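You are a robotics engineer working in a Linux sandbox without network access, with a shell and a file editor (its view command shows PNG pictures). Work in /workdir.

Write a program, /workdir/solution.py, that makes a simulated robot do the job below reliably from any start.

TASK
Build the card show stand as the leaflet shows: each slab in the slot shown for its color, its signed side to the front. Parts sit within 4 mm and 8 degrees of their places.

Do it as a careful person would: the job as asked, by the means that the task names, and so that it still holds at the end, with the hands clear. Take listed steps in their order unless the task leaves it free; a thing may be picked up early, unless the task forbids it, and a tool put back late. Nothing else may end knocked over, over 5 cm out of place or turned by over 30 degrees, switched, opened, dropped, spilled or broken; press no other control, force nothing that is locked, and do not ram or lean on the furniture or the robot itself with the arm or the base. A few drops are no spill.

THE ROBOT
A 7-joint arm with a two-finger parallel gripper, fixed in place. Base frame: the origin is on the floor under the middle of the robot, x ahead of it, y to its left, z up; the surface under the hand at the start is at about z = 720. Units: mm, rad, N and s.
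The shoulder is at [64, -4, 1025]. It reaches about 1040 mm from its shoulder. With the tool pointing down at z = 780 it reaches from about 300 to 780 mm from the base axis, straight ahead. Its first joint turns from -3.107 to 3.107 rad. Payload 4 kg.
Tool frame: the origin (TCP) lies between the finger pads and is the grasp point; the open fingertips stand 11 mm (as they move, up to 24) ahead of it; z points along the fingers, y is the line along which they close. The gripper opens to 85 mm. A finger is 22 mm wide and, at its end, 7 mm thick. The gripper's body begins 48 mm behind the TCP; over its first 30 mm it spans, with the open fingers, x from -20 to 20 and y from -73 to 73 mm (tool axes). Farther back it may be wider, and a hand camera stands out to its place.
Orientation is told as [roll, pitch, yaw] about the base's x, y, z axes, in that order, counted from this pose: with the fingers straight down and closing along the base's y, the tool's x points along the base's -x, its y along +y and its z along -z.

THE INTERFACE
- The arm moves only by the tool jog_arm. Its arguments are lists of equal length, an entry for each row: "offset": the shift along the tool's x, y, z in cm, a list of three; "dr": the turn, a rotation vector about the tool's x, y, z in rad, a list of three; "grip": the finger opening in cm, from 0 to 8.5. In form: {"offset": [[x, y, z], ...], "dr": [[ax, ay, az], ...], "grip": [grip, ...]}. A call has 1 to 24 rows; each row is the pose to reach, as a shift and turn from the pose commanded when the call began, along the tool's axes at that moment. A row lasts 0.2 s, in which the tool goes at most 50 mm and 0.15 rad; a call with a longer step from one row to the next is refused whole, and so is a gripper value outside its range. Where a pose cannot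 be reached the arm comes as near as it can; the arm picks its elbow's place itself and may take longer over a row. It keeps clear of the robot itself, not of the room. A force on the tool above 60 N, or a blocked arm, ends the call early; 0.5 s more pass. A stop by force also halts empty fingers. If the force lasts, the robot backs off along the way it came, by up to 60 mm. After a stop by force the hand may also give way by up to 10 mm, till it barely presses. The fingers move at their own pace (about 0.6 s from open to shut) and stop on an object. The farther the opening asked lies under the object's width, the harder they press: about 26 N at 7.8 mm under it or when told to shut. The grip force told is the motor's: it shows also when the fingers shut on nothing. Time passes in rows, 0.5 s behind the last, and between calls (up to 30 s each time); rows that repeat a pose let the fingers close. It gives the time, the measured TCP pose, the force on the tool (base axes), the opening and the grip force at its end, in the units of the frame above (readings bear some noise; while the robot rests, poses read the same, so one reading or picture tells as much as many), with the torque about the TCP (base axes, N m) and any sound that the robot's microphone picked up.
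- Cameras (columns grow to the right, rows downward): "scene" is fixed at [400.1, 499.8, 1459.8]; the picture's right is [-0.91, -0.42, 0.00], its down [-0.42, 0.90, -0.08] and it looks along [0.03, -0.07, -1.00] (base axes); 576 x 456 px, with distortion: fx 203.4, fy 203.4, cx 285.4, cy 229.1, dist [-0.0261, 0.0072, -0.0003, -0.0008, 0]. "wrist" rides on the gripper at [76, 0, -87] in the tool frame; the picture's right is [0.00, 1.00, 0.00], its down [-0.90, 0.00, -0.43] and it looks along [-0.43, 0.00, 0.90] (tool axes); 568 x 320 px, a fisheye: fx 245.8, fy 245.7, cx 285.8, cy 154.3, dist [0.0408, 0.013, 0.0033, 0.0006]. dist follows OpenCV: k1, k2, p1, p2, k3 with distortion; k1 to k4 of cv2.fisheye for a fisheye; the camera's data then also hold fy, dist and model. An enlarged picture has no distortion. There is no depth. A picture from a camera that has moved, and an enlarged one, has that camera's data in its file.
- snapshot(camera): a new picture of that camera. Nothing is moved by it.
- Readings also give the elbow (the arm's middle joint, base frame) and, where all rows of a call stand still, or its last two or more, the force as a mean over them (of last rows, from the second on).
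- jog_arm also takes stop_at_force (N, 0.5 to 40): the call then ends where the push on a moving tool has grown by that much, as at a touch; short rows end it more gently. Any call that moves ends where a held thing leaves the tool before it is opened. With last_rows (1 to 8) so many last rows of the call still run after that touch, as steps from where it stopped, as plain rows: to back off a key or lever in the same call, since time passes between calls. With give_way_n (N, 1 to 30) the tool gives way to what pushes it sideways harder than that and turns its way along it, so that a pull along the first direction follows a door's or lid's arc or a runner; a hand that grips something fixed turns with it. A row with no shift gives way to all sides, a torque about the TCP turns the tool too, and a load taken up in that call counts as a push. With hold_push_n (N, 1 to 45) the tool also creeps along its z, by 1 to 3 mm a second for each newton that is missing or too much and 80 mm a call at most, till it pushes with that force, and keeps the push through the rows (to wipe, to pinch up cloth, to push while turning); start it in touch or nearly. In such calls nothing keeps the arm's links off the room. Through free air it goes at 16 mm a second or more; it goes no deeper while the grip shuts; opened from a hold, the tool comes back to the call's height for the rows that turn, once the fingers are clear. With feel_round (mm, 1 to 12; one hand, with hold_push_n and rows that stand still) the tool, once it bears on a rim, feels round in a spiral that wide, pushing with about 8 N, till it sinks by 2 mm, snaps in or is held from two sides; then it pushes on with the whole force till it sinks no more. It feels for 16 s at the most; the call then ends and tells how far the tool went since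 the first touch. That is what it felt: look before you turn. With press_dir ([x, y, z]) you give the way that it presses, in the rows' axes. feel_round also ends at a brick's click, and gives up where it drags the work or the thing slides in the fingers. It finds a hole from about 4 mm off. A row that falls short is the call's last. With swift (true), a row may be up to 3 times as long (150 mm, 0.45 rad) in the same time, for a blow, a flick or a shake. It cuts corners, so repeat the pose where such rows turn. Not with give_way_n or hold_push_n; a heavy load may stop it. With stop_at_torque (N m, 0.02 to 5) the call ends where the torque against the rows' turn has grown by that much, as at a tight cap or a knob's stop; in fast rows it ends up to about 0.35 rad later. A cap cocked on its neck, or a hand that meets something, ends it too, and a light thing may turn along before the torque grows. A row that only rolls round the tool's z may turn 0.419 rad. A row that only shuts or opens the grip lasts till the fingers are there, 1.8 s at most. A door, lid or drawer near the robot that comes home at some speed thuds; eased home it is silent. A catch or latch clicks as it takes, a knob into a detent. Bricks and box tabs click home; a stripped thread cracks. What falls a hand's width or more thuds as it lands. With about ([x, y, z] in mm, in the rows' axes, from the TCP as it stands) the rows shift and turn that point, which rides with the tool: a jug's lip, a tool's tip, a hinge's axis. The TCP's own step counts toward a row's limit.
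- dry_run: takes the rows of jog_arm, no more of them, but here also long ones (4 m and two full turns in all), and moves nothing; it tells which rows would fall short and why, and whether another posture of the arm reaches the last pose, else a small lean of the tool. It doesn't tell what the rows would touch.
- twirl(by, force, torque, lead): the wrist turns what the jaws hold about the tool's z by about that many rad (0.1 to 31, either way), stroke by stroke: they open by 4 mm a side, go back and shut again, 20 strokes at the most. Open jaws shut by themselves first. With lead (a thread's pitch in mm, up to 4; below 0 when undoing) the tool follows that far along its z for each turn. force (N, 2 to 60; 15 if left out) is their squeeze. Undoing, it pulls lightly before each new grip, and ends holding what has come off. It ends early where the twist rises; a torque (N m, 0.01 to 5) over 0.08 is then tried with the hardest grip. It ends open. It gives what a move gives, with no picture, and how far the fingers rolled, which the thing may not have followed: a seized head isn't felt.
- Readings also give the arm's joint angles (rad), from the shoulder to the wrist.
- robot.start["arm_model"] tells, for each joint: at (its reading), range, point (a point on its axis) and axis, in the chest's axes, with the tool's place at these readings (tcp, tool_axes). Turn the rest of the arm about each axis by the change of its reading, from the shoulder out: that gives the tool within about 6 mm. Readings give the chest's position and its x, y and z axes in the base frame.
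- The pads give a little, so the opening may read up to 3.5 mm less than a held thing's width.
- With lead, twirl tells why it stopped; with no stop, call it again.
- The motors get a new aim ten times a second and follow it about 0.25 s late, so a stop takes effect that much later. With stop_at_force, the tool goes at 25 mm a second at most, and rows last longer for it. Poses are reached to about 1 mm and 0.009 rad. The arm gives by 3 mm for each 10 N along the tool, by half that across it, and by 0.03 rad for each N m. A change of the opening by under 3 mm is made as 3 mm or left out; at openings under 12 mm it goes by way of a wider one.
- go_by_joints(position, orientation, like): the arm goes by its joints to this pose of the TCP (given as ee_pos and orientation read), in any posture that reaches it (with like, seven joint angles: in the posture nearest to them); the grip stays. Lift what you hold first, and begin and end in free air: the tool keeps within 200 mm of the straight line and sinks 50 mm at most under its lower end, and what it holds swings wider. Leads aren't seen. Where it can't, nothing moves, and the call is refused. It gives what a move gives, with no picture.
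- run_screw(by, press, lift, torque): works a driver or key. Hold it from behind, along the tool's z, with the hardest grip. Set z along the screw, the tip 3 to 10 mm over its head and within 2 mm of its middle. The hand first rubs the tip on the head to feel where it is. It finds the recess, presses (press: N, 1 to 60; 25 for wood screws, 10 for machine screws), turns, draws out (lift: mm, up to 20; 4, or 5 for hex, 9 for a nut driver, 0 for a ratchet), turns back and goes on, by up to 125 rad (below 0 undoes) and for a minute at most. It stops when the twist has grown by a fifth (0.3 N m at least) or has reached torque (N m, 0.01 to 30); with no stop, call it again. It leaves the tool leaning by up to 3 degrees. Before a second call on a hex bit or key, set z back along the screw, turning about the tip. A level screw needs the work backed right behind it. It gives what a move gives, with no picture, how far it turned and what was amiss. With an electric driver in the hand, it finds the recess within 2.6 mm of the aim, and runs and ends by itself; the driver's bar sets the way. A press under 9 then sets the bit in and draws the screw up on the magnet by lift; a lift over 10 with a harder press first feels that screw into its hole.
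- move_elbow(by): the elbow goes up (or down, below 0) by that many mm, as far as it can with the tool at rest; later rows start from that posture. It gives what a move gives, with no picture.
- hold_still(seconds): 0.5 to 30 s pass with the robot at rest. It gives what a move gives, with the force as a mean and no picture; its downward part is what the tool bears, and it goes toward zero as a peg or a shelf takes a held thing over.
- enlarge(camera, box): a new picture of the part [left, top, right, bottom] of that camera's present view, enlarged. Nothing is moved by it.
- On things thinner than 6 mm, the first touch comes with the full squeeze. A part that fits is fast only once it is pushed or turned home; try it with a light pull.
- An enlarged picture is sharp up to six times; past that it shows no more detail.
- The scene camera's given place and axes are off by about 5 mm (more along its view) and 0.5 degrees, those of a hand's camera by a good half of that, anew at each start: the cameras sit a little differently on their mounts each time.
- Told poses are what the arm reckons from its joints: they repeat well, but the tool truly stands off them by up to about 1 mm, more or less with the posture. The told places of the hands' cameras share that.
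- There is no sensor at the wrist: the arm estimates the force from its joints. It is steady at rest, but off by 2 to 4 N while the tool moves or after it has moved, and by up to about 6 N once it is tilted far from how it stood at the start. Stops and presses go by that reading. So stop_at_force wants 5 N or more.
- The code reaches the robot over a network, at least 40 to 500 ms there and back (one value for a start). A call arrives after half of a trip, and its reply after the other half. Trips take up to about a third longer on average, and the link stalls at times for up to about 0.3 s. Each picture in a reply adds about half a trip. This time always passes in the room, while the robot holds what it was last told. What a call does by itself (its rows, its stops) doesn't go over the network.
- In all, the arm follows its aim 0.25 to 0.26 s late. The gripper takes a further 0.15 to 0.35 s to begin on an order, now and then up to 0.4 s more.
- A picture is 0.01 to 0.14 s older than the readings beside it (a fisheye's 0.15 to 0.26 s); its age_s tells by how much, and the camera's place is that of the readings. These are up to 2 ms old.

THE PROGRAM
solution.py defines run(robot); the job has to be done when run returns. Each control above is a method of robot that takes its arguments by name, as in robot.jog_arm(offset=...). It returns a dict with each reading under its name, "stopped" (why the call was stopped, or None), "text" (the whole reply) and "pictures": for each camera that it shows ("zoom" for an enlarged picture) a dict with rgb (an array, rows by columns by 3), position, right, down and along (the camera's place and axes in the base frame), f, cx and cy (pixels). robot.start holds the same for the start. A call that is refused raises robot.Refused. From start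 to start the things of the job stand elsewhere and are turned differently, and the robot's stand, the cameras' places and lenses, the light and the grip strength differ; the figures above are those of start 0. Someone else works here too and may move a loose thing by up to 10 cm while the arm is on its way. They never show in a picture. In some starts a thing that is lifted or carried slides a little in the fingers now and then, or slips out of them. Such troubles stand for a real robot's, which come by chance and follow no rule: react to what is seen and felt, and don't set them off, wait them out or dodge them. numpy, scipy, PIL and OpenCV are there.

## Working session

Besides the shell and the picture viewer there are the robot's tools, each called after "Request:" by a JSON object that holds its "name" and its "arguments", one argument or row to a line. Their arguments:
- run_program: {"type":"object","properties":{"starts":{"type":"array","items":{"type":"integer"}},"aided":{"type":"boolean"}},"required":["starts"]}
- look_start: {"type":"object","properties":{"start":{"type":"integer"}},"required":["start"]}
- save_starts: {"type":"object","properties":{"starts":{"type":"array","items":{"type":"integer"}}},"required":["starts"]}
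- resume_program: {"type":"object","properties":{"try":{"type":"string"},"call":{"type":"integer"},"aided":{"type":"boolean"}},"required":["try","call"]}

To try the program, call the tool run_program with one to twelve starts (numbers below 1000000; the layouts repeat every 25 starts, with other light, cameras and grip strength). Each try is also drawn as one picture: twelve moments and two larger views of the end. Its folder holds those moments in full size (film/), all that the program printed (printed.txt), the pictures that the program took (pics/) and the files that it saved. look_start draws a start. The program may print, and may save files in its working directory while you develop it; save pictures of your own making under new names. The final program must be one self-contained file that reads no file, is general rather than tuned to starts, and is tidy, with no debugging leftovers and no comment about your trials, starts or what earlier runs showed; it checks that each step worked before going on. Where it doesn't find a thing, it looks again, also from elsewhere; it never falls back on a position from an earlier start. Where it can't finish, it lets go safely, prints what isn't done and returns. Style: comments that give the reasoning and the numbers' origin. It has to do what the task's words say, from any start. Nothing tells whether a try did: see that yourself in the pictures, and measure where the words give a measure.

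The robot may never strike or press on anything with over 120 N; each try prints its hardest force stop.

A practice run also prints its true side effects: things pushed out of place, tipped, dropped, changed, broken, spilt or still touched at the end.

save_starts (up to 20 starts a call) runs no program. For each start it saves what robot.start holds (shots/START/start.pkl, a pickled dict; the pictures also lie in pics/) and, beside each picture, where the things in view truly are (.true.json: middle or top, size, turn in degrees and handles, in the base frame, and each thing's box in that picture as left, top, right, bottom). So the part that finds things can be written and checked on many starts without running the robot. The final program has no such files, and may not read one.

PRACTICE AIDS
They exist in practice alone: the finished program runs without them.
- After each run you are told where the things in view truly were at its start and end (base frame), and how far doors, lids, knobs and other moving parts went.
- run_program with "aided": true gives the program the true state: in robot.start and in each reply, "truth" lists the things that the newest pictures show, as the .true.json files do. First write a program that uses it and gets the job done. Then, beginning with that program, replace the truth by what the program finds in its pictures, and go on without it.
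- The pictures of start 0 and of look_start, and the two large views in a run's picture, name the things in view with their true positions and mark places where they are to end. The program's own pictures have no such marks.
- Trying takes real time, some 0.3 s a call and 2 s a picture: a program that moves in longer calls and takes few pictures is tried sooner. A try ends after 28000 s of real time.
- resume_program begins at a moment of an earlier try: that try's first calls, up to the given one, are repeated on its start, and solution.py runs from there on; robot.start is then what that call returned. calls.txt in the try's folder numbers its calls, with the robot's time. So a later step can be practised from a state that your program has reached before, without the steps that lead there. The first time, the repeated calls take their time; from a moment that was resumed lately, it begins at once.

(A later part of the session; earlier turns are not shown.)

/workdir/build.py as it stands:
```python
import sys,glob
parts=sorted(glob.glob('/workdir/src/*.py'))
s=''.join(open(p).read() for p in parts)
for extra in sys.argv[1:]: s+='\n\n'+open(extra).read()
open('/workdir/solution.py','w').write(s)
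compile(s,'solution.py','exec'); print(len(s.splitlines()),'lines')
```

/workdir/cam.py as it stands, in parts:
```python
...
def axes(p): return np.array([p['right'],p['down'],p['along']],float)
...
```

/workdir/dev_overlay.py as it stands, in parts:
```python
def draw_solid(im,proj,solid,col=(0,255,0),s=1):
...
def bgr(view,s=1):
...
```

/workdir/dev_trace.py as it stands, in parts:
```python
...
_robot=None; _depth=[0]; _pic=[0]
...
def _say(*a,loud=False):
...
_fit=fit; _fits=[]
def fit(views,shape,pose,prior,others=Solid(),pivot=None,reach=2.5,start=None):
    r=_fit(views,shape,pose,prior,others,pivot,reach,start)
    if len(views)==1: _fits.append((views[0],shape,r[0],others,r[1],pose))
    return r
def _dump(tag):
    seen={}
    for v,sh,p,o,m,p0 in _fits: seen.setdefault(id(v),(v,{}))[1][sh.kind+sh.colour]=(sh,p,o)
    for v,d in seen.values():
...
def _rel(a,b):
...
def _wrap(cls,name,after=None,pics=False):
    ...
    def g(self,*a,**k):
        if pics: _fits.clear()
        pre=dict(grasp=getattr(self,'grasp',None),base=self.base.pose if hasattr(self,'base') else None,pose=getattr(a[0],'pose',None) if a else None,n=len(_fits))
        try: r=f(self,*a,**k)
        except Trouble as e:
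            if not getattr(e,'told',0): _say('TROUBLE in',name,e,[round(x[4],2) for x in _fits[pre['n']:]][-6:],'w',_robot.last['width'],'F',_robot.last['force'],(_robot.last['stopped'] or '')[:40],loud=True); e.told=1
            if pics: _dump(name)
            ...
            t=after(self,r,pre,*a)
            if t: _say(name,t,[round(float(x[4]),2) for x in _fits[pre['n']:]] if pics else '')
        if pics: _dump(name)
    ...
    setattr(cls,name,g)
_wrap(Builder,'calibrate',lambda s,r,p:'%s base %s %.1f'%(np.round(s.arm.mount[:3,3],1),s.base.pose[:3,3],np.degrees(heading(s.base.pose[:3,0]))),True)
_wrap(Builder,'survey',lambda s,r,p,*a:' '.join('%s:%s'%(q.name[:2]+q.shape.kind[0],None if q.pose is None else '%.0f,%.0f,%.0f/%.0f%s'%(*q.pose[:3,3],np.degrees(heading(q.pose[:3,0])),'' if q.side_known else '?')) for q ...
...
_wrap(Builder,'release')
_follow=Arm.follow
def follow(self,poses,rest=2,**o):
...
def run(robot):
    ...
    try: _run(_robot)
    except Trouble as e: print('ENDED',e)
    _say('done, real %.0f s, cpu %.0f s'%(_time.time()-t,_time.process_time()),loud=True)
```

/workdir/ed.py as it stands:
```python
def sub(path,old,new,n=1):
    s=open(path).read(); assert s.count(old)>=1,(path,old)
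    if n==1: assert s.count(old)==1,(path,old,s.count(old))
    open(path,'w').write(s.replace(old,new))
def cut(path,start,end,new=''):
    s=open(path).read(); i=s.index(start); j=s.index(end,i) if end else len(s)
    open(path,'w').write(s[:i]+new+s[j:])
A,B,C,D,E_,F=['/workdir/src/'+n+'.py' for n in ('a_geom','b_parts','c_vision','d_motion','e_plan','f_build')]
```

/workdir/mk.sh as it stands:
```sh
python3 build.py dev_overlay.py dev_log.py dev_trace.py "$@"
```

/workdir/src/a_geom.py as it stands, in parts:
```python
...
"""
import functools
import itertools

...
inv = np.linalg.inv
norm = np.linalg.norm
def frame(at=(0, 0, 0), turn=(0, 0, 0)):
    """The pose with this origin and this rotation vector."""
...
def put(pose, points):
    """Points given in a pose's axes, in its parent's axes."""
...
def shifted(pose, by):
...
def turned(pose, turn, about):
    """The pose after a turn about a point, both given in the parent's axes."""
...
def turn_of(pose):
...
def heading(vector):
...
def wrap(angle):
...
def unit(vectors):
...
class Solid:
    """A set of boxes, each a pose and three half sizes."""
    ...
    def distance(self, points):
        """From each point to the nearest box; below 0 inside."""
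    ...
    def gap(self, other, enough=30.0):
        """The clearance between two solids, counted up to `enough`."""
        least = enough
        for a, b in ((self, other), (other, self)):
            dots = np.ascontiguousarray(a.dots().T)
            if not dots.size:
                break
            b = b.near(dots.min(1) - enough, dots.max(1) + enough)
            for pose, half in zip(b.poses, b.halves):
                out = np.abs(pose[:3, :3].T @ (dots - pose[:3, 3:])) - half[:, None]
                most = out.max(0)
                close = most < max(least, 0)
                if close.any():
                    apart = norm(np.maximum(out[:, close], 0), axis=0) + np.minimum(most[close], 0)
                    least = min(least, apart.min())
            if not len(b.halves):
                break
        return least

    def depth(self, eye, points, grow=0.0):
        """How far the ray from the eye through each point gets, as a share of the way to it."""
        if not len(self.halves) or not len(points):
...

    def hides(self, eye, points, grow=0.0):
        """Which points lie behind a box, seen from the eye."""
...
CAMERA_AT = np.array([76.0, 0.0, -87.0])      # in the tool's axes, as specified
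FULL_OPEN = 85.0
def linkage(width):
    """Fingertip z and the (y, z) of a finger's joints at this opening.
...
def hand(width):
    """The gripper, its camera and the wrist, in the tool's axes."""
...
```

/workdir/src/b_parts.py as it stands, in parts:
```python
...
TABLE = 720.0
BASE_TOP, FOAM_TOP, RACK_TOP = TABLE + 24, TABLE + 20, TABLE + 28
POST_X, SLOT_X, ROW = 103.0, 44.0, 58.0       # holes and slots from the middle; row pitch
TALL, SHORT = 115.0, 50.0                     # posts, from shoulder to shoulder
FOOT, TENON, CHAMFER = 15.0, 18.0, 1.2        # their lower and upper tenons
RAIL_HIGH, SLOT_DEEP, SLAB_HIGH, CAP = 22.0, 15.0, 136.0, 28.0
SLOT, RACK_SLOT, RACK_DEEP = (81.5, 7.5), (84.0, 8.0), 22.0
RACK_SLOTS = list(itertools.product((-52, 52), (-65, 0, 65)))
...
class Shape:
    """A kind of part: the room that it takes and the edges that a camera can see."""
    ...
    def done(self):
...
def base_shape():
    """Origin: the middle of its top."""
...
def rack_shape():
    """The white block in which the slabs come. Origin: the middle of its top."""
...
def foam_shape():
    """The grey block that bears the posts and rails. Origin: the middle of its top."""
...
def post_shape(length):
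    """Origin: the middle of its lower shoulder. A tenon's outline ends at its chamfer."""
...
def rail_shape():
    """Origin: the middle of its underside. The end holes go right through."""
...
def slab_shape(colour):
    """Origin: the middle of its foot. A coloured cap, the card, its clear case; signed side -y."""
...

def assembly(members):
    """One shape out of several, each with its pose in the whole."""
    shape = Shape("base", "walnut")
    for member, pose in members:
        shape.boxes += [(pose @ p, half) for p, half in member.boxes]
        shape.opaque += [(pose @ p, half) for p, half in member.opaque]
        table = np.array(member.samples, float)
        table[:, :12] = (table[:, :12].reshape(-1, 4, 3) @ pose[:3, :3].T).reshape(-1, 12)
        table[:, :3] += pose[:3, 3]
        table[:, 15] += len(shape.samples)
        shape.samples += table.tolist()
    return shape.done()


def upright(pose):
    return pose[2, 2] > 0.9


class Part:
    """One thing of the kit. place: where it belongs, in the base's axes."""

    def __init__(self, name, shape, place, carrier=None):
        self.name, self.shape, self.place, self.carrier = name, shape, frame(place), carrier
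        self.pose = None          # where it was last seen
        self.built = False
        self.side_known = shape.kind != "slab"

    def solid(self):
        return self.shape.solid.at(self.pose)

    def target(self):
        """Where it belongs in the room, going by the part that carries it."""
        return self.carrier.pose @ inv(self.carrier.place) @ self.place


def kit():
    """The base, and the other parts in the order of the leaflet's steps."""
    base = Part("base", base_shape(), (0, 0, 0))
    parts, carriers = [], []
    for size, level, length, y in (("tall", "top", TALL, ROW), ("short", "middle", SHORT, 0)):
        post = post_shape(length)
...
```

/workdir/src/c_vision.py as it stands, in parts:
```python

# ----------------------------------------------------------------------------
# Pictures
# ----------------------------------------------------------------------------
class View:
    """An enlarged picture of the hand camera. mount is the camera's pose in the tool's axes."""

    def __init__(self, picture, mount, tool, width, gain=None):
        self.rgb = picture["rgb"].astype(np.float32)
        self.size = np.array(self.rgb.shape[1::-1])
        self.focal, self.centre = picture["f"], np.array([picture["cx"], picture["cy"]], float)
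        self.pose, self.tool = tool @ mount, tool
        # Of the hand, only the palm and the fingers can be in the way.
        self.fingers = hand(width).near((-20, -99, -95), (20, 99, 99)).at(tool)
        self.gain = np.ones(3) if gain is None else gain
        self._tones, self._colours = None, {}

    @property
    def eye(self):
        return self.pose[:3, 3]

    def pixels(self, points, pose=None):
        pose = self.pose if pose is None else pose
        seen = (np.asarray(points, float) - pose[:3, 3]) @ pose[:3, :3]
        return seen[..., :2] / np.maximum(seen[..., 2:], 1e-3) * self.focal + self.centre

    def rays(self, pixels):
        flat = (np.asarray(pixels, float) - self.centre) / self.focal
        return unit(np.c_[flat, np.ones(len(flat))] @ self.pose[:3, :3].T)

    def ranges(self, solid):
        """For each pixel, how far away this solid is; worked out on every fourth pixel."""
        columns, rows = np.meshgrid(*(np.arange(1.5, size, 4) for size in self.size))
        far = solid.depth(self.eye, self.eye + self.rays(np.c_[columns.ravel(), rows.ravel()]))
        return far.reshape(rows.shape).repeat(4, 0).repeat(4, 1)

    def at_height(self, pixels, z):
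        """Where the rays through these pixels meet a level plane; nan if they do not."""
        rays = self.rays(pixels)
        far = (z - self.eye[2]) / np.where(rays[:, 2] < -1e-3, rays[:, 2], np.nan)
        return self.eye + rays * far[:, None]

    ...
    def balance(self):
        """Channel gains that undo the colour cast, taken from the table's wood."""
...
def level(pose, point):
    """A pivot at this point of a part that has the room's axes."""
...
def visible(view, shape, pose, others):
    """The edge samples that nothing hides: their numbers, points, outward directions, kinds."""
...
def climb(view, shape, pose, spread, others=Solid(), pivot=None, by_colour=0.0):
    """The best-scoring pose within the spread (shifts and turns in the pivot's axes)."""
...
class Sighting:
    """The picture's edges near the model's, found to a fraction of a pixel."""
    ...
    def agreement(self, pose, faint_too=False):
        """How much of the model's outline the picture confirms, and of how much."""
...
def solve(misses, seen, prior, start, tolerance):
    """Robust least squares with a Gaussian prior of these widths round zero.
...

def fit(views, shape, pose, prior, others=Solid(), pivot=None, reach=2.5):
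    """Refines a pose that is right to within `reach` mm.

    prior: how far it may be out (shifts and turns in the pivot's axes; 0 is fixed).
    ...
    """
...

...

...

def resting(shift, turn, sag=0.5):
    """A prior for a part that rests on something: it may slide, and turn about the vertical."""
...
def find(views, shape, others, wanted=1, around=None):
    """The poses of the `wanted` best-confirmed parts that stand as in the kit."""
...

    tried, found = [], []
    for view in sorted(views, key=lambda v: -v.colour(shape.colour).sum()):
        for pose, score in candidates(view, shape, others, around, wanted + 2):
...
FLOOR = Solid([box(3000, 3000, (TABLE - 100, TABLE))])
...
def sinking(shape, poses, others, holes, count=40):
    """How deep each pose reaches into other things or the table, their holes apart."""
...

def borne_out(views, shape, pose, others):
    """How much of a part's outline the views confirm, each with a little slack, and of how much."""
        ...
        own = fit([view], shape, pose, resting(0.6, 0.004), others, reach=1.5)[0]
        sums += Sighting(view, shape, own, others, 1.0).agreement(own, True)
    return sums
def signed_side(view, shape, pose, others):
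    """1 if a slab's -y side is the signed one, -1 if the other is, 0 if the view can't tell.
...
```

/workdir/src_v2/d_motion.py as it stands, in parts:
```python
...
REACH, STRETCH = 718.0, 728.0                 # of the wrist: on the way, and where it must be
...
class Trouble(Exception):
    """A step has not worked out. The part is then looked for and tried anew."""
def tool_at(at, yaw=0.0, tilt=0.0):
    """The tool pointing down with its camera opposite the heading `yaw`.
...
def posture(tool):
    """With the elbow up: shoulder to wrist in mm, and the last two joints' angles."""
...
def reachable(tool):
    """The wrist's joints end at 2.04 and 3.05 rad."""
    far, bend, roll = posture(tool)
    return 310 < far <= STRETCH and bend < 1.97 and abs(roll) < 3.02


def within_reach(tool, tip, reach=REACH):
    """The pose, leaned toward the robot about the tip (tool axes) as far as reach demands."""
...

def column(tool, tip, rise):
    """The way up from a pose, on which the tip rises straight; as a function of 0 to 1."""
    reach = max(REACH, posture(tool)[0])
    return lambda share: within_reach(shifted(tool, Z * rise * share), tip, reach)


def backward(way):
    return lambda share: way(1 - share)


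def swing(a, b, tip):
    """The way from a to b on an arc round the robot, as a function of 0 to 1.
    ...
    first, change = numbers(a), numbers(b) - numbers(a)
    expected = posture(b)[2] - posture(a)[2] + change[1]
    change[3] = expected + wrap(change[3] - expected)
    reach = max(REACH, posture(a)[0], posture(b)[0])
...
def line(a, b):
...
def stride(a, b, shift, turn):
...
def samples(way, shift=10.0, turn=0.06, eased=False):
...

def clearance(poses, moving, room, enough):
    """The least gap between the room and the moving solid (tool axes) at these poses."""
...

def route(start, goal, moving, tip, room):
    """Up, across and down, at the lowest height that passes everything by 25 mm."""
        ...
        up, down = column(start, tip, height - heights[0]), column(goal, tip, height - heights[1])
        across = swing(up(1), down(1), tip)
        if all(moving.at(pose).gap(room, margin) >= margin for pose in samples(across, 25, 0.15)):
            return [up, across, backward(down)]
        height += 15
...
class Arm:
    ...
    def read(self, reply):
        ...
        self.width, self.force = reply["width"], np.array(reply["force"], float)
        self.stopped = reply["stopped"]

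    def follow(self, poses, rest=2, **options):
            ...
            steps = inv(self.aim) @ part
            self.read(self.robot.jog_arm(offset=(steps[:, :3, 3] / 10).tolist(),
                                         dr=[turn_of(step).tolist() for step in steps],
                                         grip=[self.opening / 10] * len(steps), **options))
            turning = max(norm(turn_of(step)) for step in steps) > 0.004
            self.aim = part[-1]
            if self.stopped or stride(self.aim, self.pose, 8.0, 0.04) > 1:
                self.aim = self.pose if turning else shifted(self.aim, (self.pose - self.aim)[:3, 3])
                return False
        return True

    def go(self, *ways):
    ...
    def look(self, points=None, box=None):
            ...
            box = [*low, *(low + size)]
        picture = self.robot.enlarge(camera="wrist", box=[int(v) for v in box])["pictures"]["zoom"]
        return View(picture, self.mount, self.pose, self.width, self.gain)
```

```bash
cd /workdir && python3 - <<'E'
exec(open('ed.py').read())
# ---- geometry: faster gap
cut(A,'''        least = enough
        for a, b in ((self, other), (other, self)):''','''    def depth(''','''        least = enough
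        for a, b in ((self, other), (other, self)):
            if not len(a.halves) or not len(b.halves):
                break
            dots = a.dots()
            dots = dots[np.all((dots > b.dots().min(0) - enough) & (dots < b.dots().max(0) + enough), 1)]
            if not len(dots):
                continue
            b, dots = b.near(dots.min(0) - enough, dots.max(0) + enough), np.ascontiguousarray(dots.T)
            for pose, half in zip(b.poses, b.halves):
                out = np.abs(pose[:3, :3].T @ (dots - pose[:3, 3:])) - half[:, None]
                most = out.max(0)
                close = most < max(least, 0)
                if close.any():
                    apart = norm(np.maximum(out[:, close], 0), axis=0) + np.minimum(most[close], 0)
                    least = min(least, apart.min())
        return least

''')
# ---- parts
cut(B,'def assembly(members):',None,'''def assembly(members):
    """One shape out of the base and what is built on it, each with its pose in the whole."""
    shape = Shape("base", "walnut", BASE_TOP)
    for member, pose in members:
        shape.boxes += [(pose @ p, half) for p, half in member.boxes]
        shape.opaque += [(pose @ p, half) for p, half in member.opaque]
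        table = np.array(member.samples, float)
        table[:, :12] = (table[:, :12].reshape(-1, 4, 3) @ pose[:3, :3].T).reshape(-1, 12)
        table[:, :3] += pose[:3, 3]
        table[:, 15] += len(shape.samples)
        shape.samples += table.tolist()
    return shape.done()


def upright(pose):
    return pose[2, 2] > 0.98


def spins(count):
    """So many even turns about a part's own z."""
    return [frame(turn=Z * 2 * np.pi * k / count) for k in range(count)]


def symmetries(shape):
    """The turns that leave a part looking the same."""
    return spins({"post": 4, "rail": 2}.get(shape.kind, 1))


class Seat:
    """A place for a part: its pose in the axes of what carries it, and the turns that also do.

    depth is that of its joint, or 0 on a plain top.
    """

    def __init__(self, carrier, place, turns, depth=0.0, cost=0.0):
        self.carrier, self.place, self.turns, self.depth, self.cost = carrier, place, turns, depth, cost

    def pose(self):
        return self.carrier.pose @ self.place


class Part:
    """One thing of the kit, and where it belongs on its carrier."""

    def __init__(self, name, shape, carrier=None, place=(0, 0, 0), needs=()):
        self.name, self.shape, self.needs = name, shape, [carrier, *needs]
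        self.seat = Seat(carrier, frame(place), symmetries(shape), shape.depth)
        self.pose = None          # where it was last seen
        self.built = shape.kind == "base"
        self.side_known = True
        self.attempts = 0

    def solid(self):
        return self.shape.solid.at(self.pose)

    def offset(self, pose=None):
        """The part's pose in the axes of its place in the stand."""
        return inv(self.seat.pose()) @ (self.pose if pose is None else pose)


def kit():
    """The base, and the other parts in the order of the leaflet's steps."""
    base, rail = Part("base", base_shape()), rail_shape()
    parts, rows = [], []
    for size, row, length, y in (("tall", "top", TALL, ROW), ("short", "middle", SHORT, 0)):
        post = post_shape(length)
        parts += [Part(f"{side} {size} post", post, base, (x, y, 0))
                  for side, x in (("left", -POST_X), ("right", POST_X))]
        parts.append(Part(f"{row} rail", rail, base, (0, y, length), parts[-2:]))
        rows.append((parts[-1], 0, RAIL_HIGH))
    # The leaflet's colour key, from the back row to the front row, left to right.
    key = (("orange", "purple"), ("green", "blue"), ("red", "yellow"))
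    for colours, (carrier, y, top) in zip(key, rows + [(base, -ROW, 0)]):
        parts += [Part(f"{colour} slab", slab_shape(colour), carrier, (x, y, top - SLOT_DEEP))
                  for colour, x in zip(colours, (-SLOT_X, SLOT_X))]
    return base, parts
''')
# ---- hunt ending
cut(C,'''    found = []
    for pose, flip in itertools.product(leaders[:5], flips):''','''def borne_out(''','''
    def rated(pose):
        pose = fit(views, shape, pose, [2, 2, 2, *(2 / levers)], others, pivot, 2.5)[0]
        good, total = borne_out(views, shape, pose, others)
        # A thing at rest neither reaches into another nor hangs in the air.
        unreal = max(sinking(shape, pose[None], others, holes, 200)[0],
                     shape.solid.at(pose).gap(others + FLOOR))
        good /= 1 + (unreal / 8) ** 2
        return good - 0.35 * total, pose, good / (total + 15)

    best = max((rated(pose @ flip) for pose in leaders[:5] for flip in flips), key=lambda f: f[0])
    _, pose, mark = max([best] + [rated(best[1] @ flip) for flip in flips], key=lambda f: f[0])
    # Its height is known better from what it rests on than from the pictures.
    lifts = np.linspace(-2.5, 2.5, 21)
    free = sinking(shape, np.array([shifted(pose, Z * lift) for lift in lifts]), others, holes, 200) < 0.1
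    return shifted(pose, Z * lifts[free.argmax()] * (free[-1] and not free[0])), mark


''')
# ---- motion
sub(D,'''    """The wrist's joints end at 2.04 and 3.05 rad."""
    far, bend, roll = posture(tool)
    return 310 < far <= STRETCH and bend < 1.97 and abs(roll) < 3.02
''','''    """The elbow folds to 243 mm; the wrist's joints end at 2.04 and 3.05 rad."""
    far, bend, roll = posture(tool)
    return 270 < far <= STRETCH and bend < 1.97 and abs(roll) < 3.02
''')
sub(D,'''def column(tool, tip, rise):
    """The way up from a pose, on which the tip rises straight; as a function of 0 to 1."""
    reach = max(REACH, posture(tool)[0])
    return lambda share: within_reach(shifted(tool, Z * rise * share), tip, reach)
''','''def straight(tool, tip, shift):
    """The way from a pose on which the tip makes this shift, as a function of 0 to 1."""
    reach = max(REACH, posture(tool)[0])
    return lambda share: within_reach(shifted(tool, shift * share), tip, reach)


def column(tool, tip, rise):
    return straight(tool, tip, Z * rise)
''')
sub(D,'''def swing(a, b, tip):''','''def stretch(way, start, end):
    return lambda share: way(start + (end - start) * share)


def swing(a, b, tip, joints):''')
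sub(D,'''def backward(way):
    return lambda share: way(1 - share)


''','')
sub(D,'''    expected = posture(b)[2] - posture(a)[2] + change[1]
''','''    # With the wrist bent the other way, the last joint stands half a turn off.
    rolls = np.array([posture(a)[2], posture(b)[2]]) + np.pi * (joints[5] < 0)
    expected = wrap(rolls[1]) - joints[6] - wrap(rolls[0] - joints[6]) + change[1]
''')
cut(D,'def clearance(','def route(')
sub(D,'def route(start, goal, moving, tip, room):','def route(start, goal, moving, tip, room, joints):')
sub(D,'swing(up(1), down(1), tip)','swing(up(1), down(1), tip, joints)')
sub(D,'backward(down)','stretch(down, 1, 0)')
sub(D,'''        self.stopped = reply["stopped"]
''','''        self.joints, self.stopped = reply["joint angles"], reply["stopped"]

    def call(self, control, **arguments):
        try:
            return getattr(self.robot, control)(**arguments)
        except self.robot.Refused as refusal:
            raise Trouble(f"{control} was refused ({refusal})") from refusal
''')
sub(D,'''            self.read(self.robot.jog_arm(offset=(steps[:, :3, 3] / 10).tolist(),
                                         dr=[turn_of(step).tolist() for step in steps],
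                                         grip=[self.opening / 10] * len(steps), **options))
''','''            self.read(self.call("jog_arm", offset=(steps[:, :3, 3] / 10).tolist(),
                                dr=[turn_of(step).tolist() for step in steps],
                                grip=[self.opening / 10] * len(steps), **options))
''')
sub(D,'''(self.pose - self.aim)[:3, 3])
                return False''','''(self.pose - self.aim)[:3, 3])
                if "left the tool" in (self.stopped or ""):
                    raise Trouble("the part slipped out of the fingers")
                return False''')
sub(D,'''self.robot.enlarge(camera="wrist", box=[int(v) for v in box])''','''self.call("enlarge", camera="wrist", box=[int(v) for v in box])''')
open(E_,'w').write('''

# ----------------------------------------------------------------------------
# Choosing grasps and ways to put a part in. A grasp is the tool's pose in the
# part's axes. Each choice has a cost, and the least wins.
# ----------------------------------------------------------------------------
LOOK_RISE = 65.0          # from this far above a grasp the fingers are clear of the part
LIFT_OUT = 28.0           # the rack's slots, the deepest, hold 22 mm
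HOVER = 10.0              # over a joint's mouth for the last look
STRADDLE = 12.0           # the opening that leaves a slab free but within 1.2 degrees
LEAST_GAP = 3.0           # the hand's model is good to about 2 mm
PAD_HALF, PAD_LONG = 11.0, 37.5


def fingertip(width):
    return Z * linkage(width)[0]


def width_of(shape, grasp):
    """How wide a part is between the fingers."""
    return 2 * shape.half[np.abs(grasp[:3, 1]).argmax()]


def by_faces(shape, grasp):
    return shape.kind == "slab" and width_of(shape, grasp) < STRADDLE


def strain(*tools):
    """A cost for coming near the arm's limits; infinite beyond them, or with the hand near level."""
    if not all(tool[2, 2] < -0.4 and reachable(tool) for tool in tools):
        return np.inf
    far, bend, roll = np.abs([posture(tool) for tool in tools]).T
    # A nearly straight wrist may flip over.
    over = [(far - 700) / 80, (330 - far) / 100, 2 * (bend - 1.8), 0.5 - bend, 2 * (roll - 2.7)]
    return np.maximum(over, 0).max(1).sum()


def tightest(way, moving, room, enough=8.0, too_little=-np.inf):
    """The least gap along a way between a solid (tool axes) and the room or the table."""
    least = enough
    for pose in samples(way, 12.0, 0.1):
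        solid = moving.at(pose)
        least = min(least, solid.gap(room, max(least, 1)), solid.dots()[:, 2].min() - TABLE)
        if least < too_little:
            break
    return least


def squeeze(room, *sweeps):
    """A cost for passing closer than 8 mm on these (way, solid); infinite under LEAST_GAP."""
    least = 8.0
    for way, moving in sweeps:
        least = tightest(way, moving, room, least, LEAST_GAP)
        if least < LEAST_GAP:
            return np.inf
    return 0.08 * (8 - least)


def cheapest(options):
    """Of (rough cost, function that gives a further cost and a result), the best cost and result.

    The further cost takes long to work out, so it is asked for only where it can matter.
    """
    best = (np.inf, None)
    for rough, work_out in sorted(options, key=lambda option: option[0]):
        if rough >= best[0]:
            break
        cost, result = work_out()
        if rough + cost < best[0]:
            best = (rough + cost, result)
    return best


def standing_grasps(shape):
    """Grasps from above on an upright part. Tilts are for reach and to pass other parts."""
    # How far the fingertips reach down over the part. Deep holds are the safest,
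    # shallow ones lift the knuckles over its neighbours.
    overlaps = {"post": {36: 0, 29: 0.1}, "slab": {36: 0, CAP: 0.04, 20: 0.12, 14: 0.35},
                "rail": {18: 0, 15: 0.12, 12: 0.3, 9: 0.5}}[shape.kind]
    top, pads = shape.core[2] + shape.half[2], fingertip(2 * shape.half[1]) - 12 * Z
    yaws = np.arange(0, 4, 1 if shape.kind == "post" else 2) * np.pi / 2
    for (overlap, cost), yaw, tilt in itertools.product(overlaps.items(), yaws, np.arange(-7, 8) / 10):
        # With the camera tilted too steeply over the part, its foot is out of sight.
        yield (cost + abs(tilt) + 1.5 * max(0, tilt - 0.25),
               tool_at(Z * (top - overlap + 12), yaw, tilt) @ frame(-pads))


def fallen_grasps(shape, pose):
    """Grasps all over a part that lies or leans in any way.

    The hand tilts by up to 1 rad, as it has to share the turn that stands the part up.
    """
    slab = shape.kind == "slab"
    middle, half = (shape.middle, shape.high - shape.middle) if slab else (shape.core, shape.half)
    down = -pose[2, :3]
    pad = np.array(list(itertools.product(np.arange(0.5 - PAD_HALF, PAD_HALF), [0],
                                          np.arange(0.5 - PAD_LONG, 0))))     # square millimetres
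    for across, closing in enumerate(np.eye(3)):
        if 2 * half[across] > FULL_OPEN or abs(down[across]) > 0.75:
            continue
        inward = unit(down - closing * down[across])
        sites = itertools.product(*([0] if k == across or h < 16 else
                                    np.linspace(12 - h, h - 12, 3 + 2 * int(h // 45))
                                    for k, h in enumerate(half)))
        for site, side, tilt in itertools.product(sites, (closing, -closing), np.arange(-5, 6) / 5):
            # The pads' lowest corner stays off what the part lies on; by little for a flat slab.
            below = ((half - np.sign(inward) * site) / (np.abs(inward) + 1e-6)).min()
            for sink in {min(below - (0.7 if below < 5 else 2.5), most) for most in (20, 10, 2)}:
                tips = frame(middle + site + inward * (sink - PAD_HALF * abs(np.sin(tilt))))
                tips[:3, :3] = np.c_[np.cross(side, inward), side, inward]
                tips = tips @ frame(turn=Y * tilt)
                touching = put(tips, pad) - middle
                touching = touching[np.all(np.abs(touching) < half, axis=1)]
                if len(touching) >= 25:
                    # A small patch far from the part's middle lets it swivel.
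                    lever = norm(touching.mean(0)) * (3 if shape.kind == "rail" else 1)
                    yield (0.5 * abs(tilt) + (6 + 0.04 * lever) / np.sqrt(len(touching)),
                           tips @ frame(-fingertip(2 * half[across])))


class Placing:
    """A way to put a held part in a seat: turned by `spin` and leaning to the front by `roll`.

    The rows of the stand are 58 mm apart and the hand's knuckles stand out by 62 mm,
    so a part in front of a higher one has to go in leaning.
    """

    def __init__(self, shape, seat, spin, roll, grasp):
        self.shape, self.seat, self.spin, self.roll = shape, seat, spin, roll
        # A leaning part goes in only as far as the play of its joint allows (0.8 mm in a
        # rail's holes, 1.5 mm in a slot). It slides down the rest when it is let go.
        play = 1.1 if shape.kind == "slab" else 0.8
        self.depth = min(seat.depth, CHAMFER + play / (abs(roll) + 1e-9))
        self.guided, self.last_roll = by_faces(shape, grasp), 0.0
        self.opening = (STRADDLE if self.guided else
                        min(width_of(shape, grasp) + (4 if roll else 14), FULL_OPEN))

    def pose(self, depth):
        """The part's pose when it is this deep in its joint (below 0: over it)."""
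        target = self.seat.pose()
        pose = shifted(target, Z * (self.seat.depth - depth))
        about = put(pose, self.shape.tip + Z * max(depth, 0) / 2)
        return turned(pose, target[:3, 0] * self.roll, about) @ self.spin

    def parting(self, grasp):
        """The tool's pose from which it goes straight up after letting go.

        A slab left leaning by over 2.5 degrees would fall against the side of its slot. So
        the parted fingers slide up to its last 7 mm and guide its top over the slot.
        """
        if not self.guided:
            return self.pose(self.depth) @ grasp
        target = self.seat.pose()
        tool, top = target @ self.spin @ grasp, put(target, Z * (SLAB_HIGH - 7))
        tool = shifted(tool, Z * (top - put(tool, fingertip(STRADDLE)))[2])
        # It rests on the finger toward which it leans, 2.75 mm off their middle.
        tool = shifted(tool, target[:3, 1] * np.clip(45 * self.roll, -1.8, 1.8))
        return turned(tool, target[:3, 0] * self.last_roll, top)


def placings(part, seats, grasp, room):
    """The options for putting a part that is held like this in a seat, for `cheapest`."""
    shape, tip = part.shape, put(inv(grasp), part.shape.tip)

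    def work_out(placing, inside, hover):
        opened = hand(placing.opening)
        loaded = hand(width_of(shape, grasp)) + shape.solid.at(inv(grasp))
        # On a plain top the fingertips come nearer to it than to anything else.
        inside = shifted(inside, Z * LEAST_GAP * (not placing.depth))
        cost = squeeze(room, (line(inside, hover), opened))
        if cost == np.inf:
            return cost, None
        best = (np.inf, 0.0)
        for placing.last_roll in (0, 0.09, -0.09, 0.17) if placing.guided else [0]:
            parting = placing.parting(grasp) if placing.guided else inside
            more = abs(placing.last_roll) + strain(parting)
            if more < best[0]:
                more += squeeze(room, (line(inside, parting), opened),
                                (column(parting, fingertip(placing.opening), 110), opened))
                best = min(best, (more, placing.last_roll))
        placing.last_roll = best[1]
        # A neighbour right under the camera hides the slot.
        hidden = room.hides(put(hover, CAMERA_AT), put(hover, tip[None]) + Z * 5)[0]
        return max(cost, best[0], squeeze(room, (column(hover, tip, 160), loaded))) + 0.4 * hidden, placing

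    for seat in seats:
        rolls = [0]
        if seat is part.seat:
            # Only a hold by its faces leaves room for a slab's neighbour and can guide it.
            rolls = {"post": [0], "rail": [0, 0.04, -0.04, 0.14, 0.17, 0.2],
                     "slab": [0, 0.04, -0.04, 0.06, 0.08, -0.08, 0.11] * by_faces(shape, grasp)}[shape.kind]
        for spin in seat.turns:
            for roll in rolls if (seat.pose() @ spin @ grasp)[2, 2] < -0.4 else []:
                placing = Placing(shape, seat, spin, roll, grasp)
                inside, hover = placing.pose(placing.depth) @ grasp, placing.pose(-HOVER) @ grasp
                rough = seat.cost + 3 * abs(roll) + strain(inside, hover)
                if rough < np.inf:
                    yield rough, functools.partial(work_out, placing, inside, hover)


def plain_seats(shape, lyings, tops, room):
    """Free places on these tops where a part can lie so that it is easy to take again."""
    seats = []
    for lying, yaw in itertools.product(lyings, np.arange(12) * np.pi / 6):
        options = []
        for top, x, y in itertools.product(tops, (-70, 0, 70), (-50, 0, 50)):
            place = frame((x, y, 0), Z * yaw) @ lying @ frame(-shape.middle)
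            dots = put(place, shape.solid.dots())
            if np.any(np.abs([x, y]) + 0.35 * np.ptp(dots[:, :2], axis=0) > top.shape.half[:2]):
                continue
            seat = Seat(top, shifted(place, -Z * dots[:, 2].min()), symmetries(shape))
            pose = seat.pose()
            # A post or slab that lies is next taken at a slant from its top end, a rail from above.
            if shape.kind == "rail":
                tool = min((tool_at(put(pose, shape.middle) + Z * 25, heading(pose[:3, 1]) + a)
                            for a in (-np.pi / 2, np.pi / 2)), key=strain)
            else:
                at = put(pose, Z * (shape.high[2] - 30)) + Z * 20
                tool = tool_at(at, heading(pose[:3, 2]), 0.8) @ frame(-Z * 12)
            seat.cost = strain(tool) + norm([x, y]) / 300

            def work_out(seat=seat, pose=pose, tool=tool):
                free = shape.solid.at(shifted(pose, Z * 12)).gap(room) > 11
                return squeeze(room, (column(tool, Z * 12, 100), hand(FULL_OPEN))) if free else np.inf, seat
            options.append((seat.cost, work_out))
        seats.append(cheapest(options)[1])
    return [seat for seat in seats if seat]


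def way_out(part, room):
    """The shifts that free a part, and the least gap as it rises from there.

    A part in a hole comes out along its own axis; one under a rail has to come out sideways.
    """
    pose, solid = part.pose, part.shape.solid
    lifts = [[way * LIFT_OUT] for way in [pose[:3, 2]] * upright(pose) + [Z]]
    slides = [[Z * 6, spin[:3, 0] * far] for far in (40, 80, 120) for spin in spins(12)]
    touching = min(tightest(line(pose, pose), solid, room), 0) - 1.5
    for shifts in lifts + slides:
        stops = [shifted(pose, by) for by in np.cumsum([0 * Z] + shifts, axis=0)]
        if all(tightest(line(a, b), solid, room, 1) > touching for a, b in zip(stops, stops[1:])):
            gap = tightest(line(stops[-1], shifted(stops[-1], Z * 280)), solid, room)
            if gap > -1.5:
                return shifts, gap
    raise Trouble(f"the {part.name} is hemmed in")


Grip = collections.namedtuple("Grip", "grasp opening approach shifts")


def plan_grip(part, seat_lists, room, failed):
    """The grip that serves best both where the part is and where it goes.

    seat_lists yields lists of seats, the most useful first. Tool poses near those in
    `failed` cost more, so that a new attempt differs from the last.
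    """
    shape, pose = part.shape, part.pose
    shifts, gap = way_out(part, room)
    grasps = list(standing_grasps(shape)) if upright(pose) else []

    def pick_up(grasp):
        tool, width, tip = pose @ grasp, width_of(shape, grasp), put(inv(grasp), shape.tip)
        # The fingertips come nearer to what the part lies on than to anything else.
        raised, freed = shifted(tool, Z * LEAST_GAP), shifted(tool, sum(shifts))
        for (more, play), (extra, approach) in itertools.product(
                ((0, 20), (0.3, 8)), ((0, Z * LOOK_RISE), (0.3, -tool[:3, 2] * 90))):
            opening = min(width + play, FULL_OPEN)
            opened, inward = hand(opening), straight(raised, fingertip(opening), approach)
            cost = squeeze(room, (inward, opened), (column(inward(1), fingertip(opening), 65), opened))
            if cost < np.inf and tightest(inward, opened, part.solid(), 1) > 0.5:
                rising = column(freed, tip, 130)
                cost += squeeze(room, (line(raised, freed), hand(width)), (rising, hand(width)))
                if tightest(rising, shape.solid.at(inv(grasp)), room) < min(gap - 1, LEAST_GAP):
                    break
                return cost + more + extra, Grip(grasp, opening, approach, shifts)
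        return np.inf, None

    def work_out(grasp, options):
        key = grasp.tobytes()
        if key not in picks:
            picks[key] = pick_up(grasp)
        cost, grip = picks[key]
        if cost < np.inf:
            cost += cheapest(options)[0] - min(option[0] for option in options)
        return cost, grip

    def choices(grasps, seats):
        for cost, grasp in grasps:
            tool = pose @ grasp
            cost += strain(tool, shifted(tool, sum(shifts)))
            options = list(placings(part, seats, grasp, room)) if cost < np.inf else []
            if options:
                cost += 0.7 * sum(stride(tool, other, 15, 0.3) < 1 for other in failed)
                yield cost + min(option[0] for option in options), functools.partial(work_out, grasp, options)

    picks = {}
    for seats in seat_lists:
        for some in (grasps, fallen_grasps(shape, pose)):
            grip = cheapest(choices(some, seats))[1]
            if grip:
                return grip
    raise Trouble(f"no grasp on the {part.name} serves")
''')
sub(A,'import functools\n','import collections\nimport functools\n')
open(F,'w').write('''

# ----------------------------------------------------------------------------
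# Keeping track of where everything is
# ----------------------------------------------------------------------------
WIDE = (126, 0, 445, 319)         # the largest square of the hand camera's picture


def camera_at(eye, yaw, tilt):
    """The tool's pose that brings the camera there."""
    tool = tool_at((0, 0, 0), yaw, tilt)
    return shifted(tool, eye - put(tool, CAMERA_AT))


def facing(point, distance, yaw, tilt):
    """The tool's pose that has a point in the middle of the picture's free upper part."""
    sight = tool_at((0, 0, 0), yaw, tilt)[:3, :3] @ unit(np.array([-0.17, 0, 1]))
    return camera_at(point - sight * distance, yaw, tilt)


def best_fit(*fits):
    return max(fits, key=lambda f: f[1])


def leanings(shape, pose):
    """Where a part that stands in a slot may be: a slab may lean by 0.1 rad either way."""
    if shape.kind != "slab" or not upright(pose):
        return [pose]
    return [frame(pose[:3, 3], Z * heading(pose[:3, 0])) @ frame(turn=X * a)
            for a in np.linspace(-0.1, 0.1, 9)]


class Bench:
    """The arm and the things round it, with all the looking that they take."""

    def __init__(self, robot):
        self.arm = Arm(robot)
        self.base, self.parts = kit()
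        self.rack, self.foam = Part("rack", rack_shape()), Part("foam", foam_shape())
        self.held, self.grasp = None, None
        self.calibrated = False

    def known(self, *leaving_out):
        """All things whose place is known, but for the one in the hand."""
        return [part for part in [self.base, self.rack, self.foam] + self.parts
                if part.pose is not None and part is not self.held and part not in leaving_out]

    def room(self, *leaving_out):
        return sum((part.solid() for part in self.known(*leaving_out)), Solid())

    def load(self):
        """The held part in the tool's axes."""
        return self.held.shape.solid.at(inv(self.grasp)) if self.held else Solid()

    def tip(self):
        """The point that leads the way, in the tool's axes."""
        return put(inv(self.grasp), self.held.shape.tip) if self.held else fingertip(self.arm.opening)

    def hiding(self, view, *leaving_out):
        return self.room(*leaving_out) + self.load().at(view.tool)

    def stand(self):
        """The wooden parts that are built so far, and their shape as a whole."""
        members = [p for p in [self.base] + self.parts if p.built and p.shape.kind != "slab"]
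        return members, assembly([(p.shape, inv(self.base.pose) @ p.pose) for p in members])

    def move_stand(self, pose):
        move = pose @ inv(self.base.pose)
        for part in [self.base] + [p for p in self.parts if p.built]:
            part.pose = move @ part.pose

    def ways_to(self, goal):
        arm = self.arm
        moving = hand(arm.width if self.held else arm.opening) + self.load()
        return route(arm.aim, goal, moving, self.tip(), self.room(), arm.joints)

    def travel(self, goal):
        self.arm.go(*self.ways_to(within_reach(goal, self.tip(), STRETCH)))

    # --- looking round -------------------------------------------------------
    def sweep(self, bearings, side):
        """Pictures of the table within reach, from above everything on it (leaflet: 985)."""
        if abs(bearings[-1] - np.degrees(heading(self.arm.pose[:3, 3]))) < np.ptp(bearings) / 2:
            bearings = bearings[::-1]
        views = []
        for bearing in np.radians(bearings):
            eye = np.array([620 * np.cos(bearing), 620 * np.sin(bearing), 1185])
            self.travel(camera_at(eye, bearing + np.pi + side * np.pi / 2, 0.2))
            views.append(self.arm.look(box=WIDE))
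        if self.arm.gain is None:
            self.arm.gain = np.median([view.balance() for view in views], axis=0)
        for view in views:
            view.gain = self.arm.gain
        return views

    def views_round(self, points, count, room):
        """Pictures of these points from different sides, each with as free a view as can be."""
        middle, options = points.mean(0), []
        for yaw, tilt, far in itertools.product(np.arange(16) * np.pi / 8,
                                                (-0.45, -0.15, 0.17, 0.5, 0.8), (320, 400)):
            tool = facing(middle, far, yaw, tilt)
            eye = put(tool, CAMERA_AT)
            if strain(tool) < np.inf and hand(FULL_OPEN).at(tool).gap(room) >= 30:
                cost = strain(tool) + 1.5 * room.hides(eye, points).mean() + far / 500
                options.append((cost, unit(middle - eye), tool))
        chosen = []
        while options and len(chosen) < count:
            chosen.append(min(options, key=lambda o: o[0] - min(
                [0.7] + [norm(o[1] - other[1]) for other in chosen])))
            options = [o for o in options if norm(o[1] - chosen[-1][1]) > 0.25]
        self.arm.opening, views = FULL_OPEN, []
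        margin = 30 * np.array([X, Y, -X, -Y])
        for _, _, tool in sorted(chosen, key=lambda o: posture(o[2])[2]):
            self.travel(tool)
            views.append(self.arm.look((points[:, None] + margin).reshape(-1, 3)))
        return views

    def find_stand(self, views):
        """Finds the base, with what is built on it. Returns whether it was found."""
        if self.base.pose is None:
            found = find(views, self.base.shape, Solid())
            self.base.pose = found[0] if found else None
            return bool(found)
        members, stand = self.stand()
        others = self.room(*members)
        pose = fit(views, stand, self.base.pose, resting(3, 0.02, 0.2), others, reach=4)[0]
        good, total = borne_out(views, stand, pose, others)
        found = [pose] if good > 0.6 * total else find(views, stand, Solid(), 1, pose[:3, 3])
        if found:
            self.move_stand(found[0])
        return bool(found)

    def calibrate(self):
        """Finds how the hand camera really sits, from the base's edges seen from six sides.

        Its told pose is out by some 3 mm and 0.3 degrees, far more than the joints' play.
        """
        base, views, poses = self.base, [], []
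        first = np.sign(posture(self.arm.pose)[2])
        for turn, tilt in ((2.2, 0.2), (1.1, 0.2), (0, -0.25), (0, 0.55), (-1.1, 0.0), (-2.2, 0.2)):
            middle = base.pose[:3, 3]
            self.travel(facing(middle, 340, heading(middle) + np.pi + first * turn, tilt))
            view = self.arm.look(base.solid().dots())
            pose = climb(view, base.shape, base.pose, resting(12, 0.06, 0))[0]
            pose, mark = fit([view], base.shape, pose, [4, 4, 4, 0.01, 0.01, 0.02])
            if mark < 0.7:
                raise Trouble("the base is not where it was")
            views.append(view)
            poses.append(pose)
        seen = [Sighting(view, base.shape, pose, Solid(), 1.0) for view, pose in zip(views, poses)]

        def misses(values):
            mount, pose = frame(values[:3], values[3:6]), base.pose @ frame(values[6:9], values[9:12])
            return np.concatenate([s.misses(pose, shifted(s.view.pose @ mount, slack))
                                   for s, slack in zip(seen, values[12:].reshape(-1, 3))])

        # Unknowns: the mount, the base's pose, and the arm's own error at each view.
        prior = np.r_[[4] * 3, [0.01] * 3, 6, 6, 1.5, 0.002, 0.002, 0.03, [0.25] * 3 * len(views)]
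        values = np.zeros(len(prior))
        for tolerance in (30, 3, 0.7):
            values = solve(misses, seen, prior, values, tolerance)
        if np.abs(values[12:]).max() > 1.5 or np.median(np.abs(misses(values))) > 0.3:
            raise Trouble("the views of the base do not agree")
        self.arm.mount = self.arm.mount @ frame(values[:3], values[3:6])
        base.pose = base.pose @ frame(values[6:9], values[9:12])
        self.calibrated = True

    def forget(self, part):
        part.pose, part.built = None, False

    def check_parts(self, views):
        """Forgets the places of those things that the pictures do not show there."""
        for part in self.known(self.base):
            shape, others = part.shape, self.room(part)
            poses = leanings(shape, part.pose) if part.built else [part.pose]
            pose = best_fit(*(fit(views, shape, pose, resting(0.5 if part.built else 1.5, 0.01, 0.2), others)
                              for pose in poses))[0]
            good, total = borne_out(views, shape, pose, others, False)
            if total > 25 and good < 0.45 * total:
                self.forget(part)
            elif shape.kind == "slab" and total > 25:
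                part.pose = pose

    def find_standing(self, views):
        """Looks for missing parts that stand as in the kit, and for the blocks that bear them."""
        lost = [part for part in self.parts if part.pose is None]
        for shape in dict.fromkeys(part.shape for part in lost):
            alike = [part for part in lost if part.shape is shape]
            # The nearer one first: it would be in the way of the other.
            found = find(views, shape, self.room(), len(alike))
            for part, pose in zip(alike, sorted(found, key=lambda pose: norm(pose[:2, 3]))):
                part.pose, part.side_known = pose, shape.kind != "slab"
        for tray in (self.rack, self.foam):
            places = [part.pose[:3, 3] for part in self.parts if part.pose is not None and not part.built
                      and (part.shape.kind == "slab") == (tray is self.rack)]
            if tray.pose is None:
                found = find(views, tray.shape, self.room(), 1, np.median(places, 0) if places else None)
                tray.pose = found[0] if found else None

    def find_fallen(self, part, views, around):
        """Looks for a part that may lie in any way: first in these views, then from close by."""
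        shape, room, wrong = part.shape, self.room(), Solid()
        alike = sum((p.solid() for p in self.known() if p.shape.colour == shape.colour), Solid())
        holes = sum((Solid(p.shape.holes).at(p.pose) for p in self.known()), Solid())
        for _ in range(2):
            pose, mark = hunt(views, shape, room + wrong, alike, holes, around, 450)
            if mark < 0.2:
                return
            close = self.views_round(shape.solid.at(pose).dots()[::8], 4, room)
            middle = put(pose, shape.core)
            pose, mark = hunt(close, shape, room, alike, holes, middle, 160)
            if mark > 0.5:
                part.pose, part.side_known = pose, shape.kind != "slab"
                return self.read_label(part, close)
            wrong += Solid([(frame(middle), (50, 50, 25))])

    def read_label(self, part, views):
        """Names a slab's pose so that its signed side is -y, if the views tell."""
        if part.pose is not None and not part.side_known:
            votes = sum(signed_side(view, part.shape, part.pose, self.room(part)) for view in views)
            part.side_known = votes != 0
            if votes < 0:
                part.pose = part.pose @ frame(turn=Z * np.pi)

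    def read_labels(self):
        """Looks at the slabs' faces at a slant, to learn which side is signed."""
        for part, tilt in itertools.product(self.parts, (0.85, 1.1)):
            if part.side_known or part.pose is None:
                continue
            top, normal = put(part.pose, part.shape.core + Z * CAP / 2), part.pose[:3, 1]
            if upright(part.pose):
                # From the robot's side, with the camera on the hand's far side, looking outward.
                outward = normal * np.sign(normal @ top)
                self.travel(facing(top + outward * 40, 300, heading(-outward), tilt))
                views = [self.arm.look(box=(166, 0, 406, 240))]
            else:
                views = self.views_round(part.solid().dots()[::8], 3, self.room(part))
            for slab in self.parts:
                self.read_label(slab, views)

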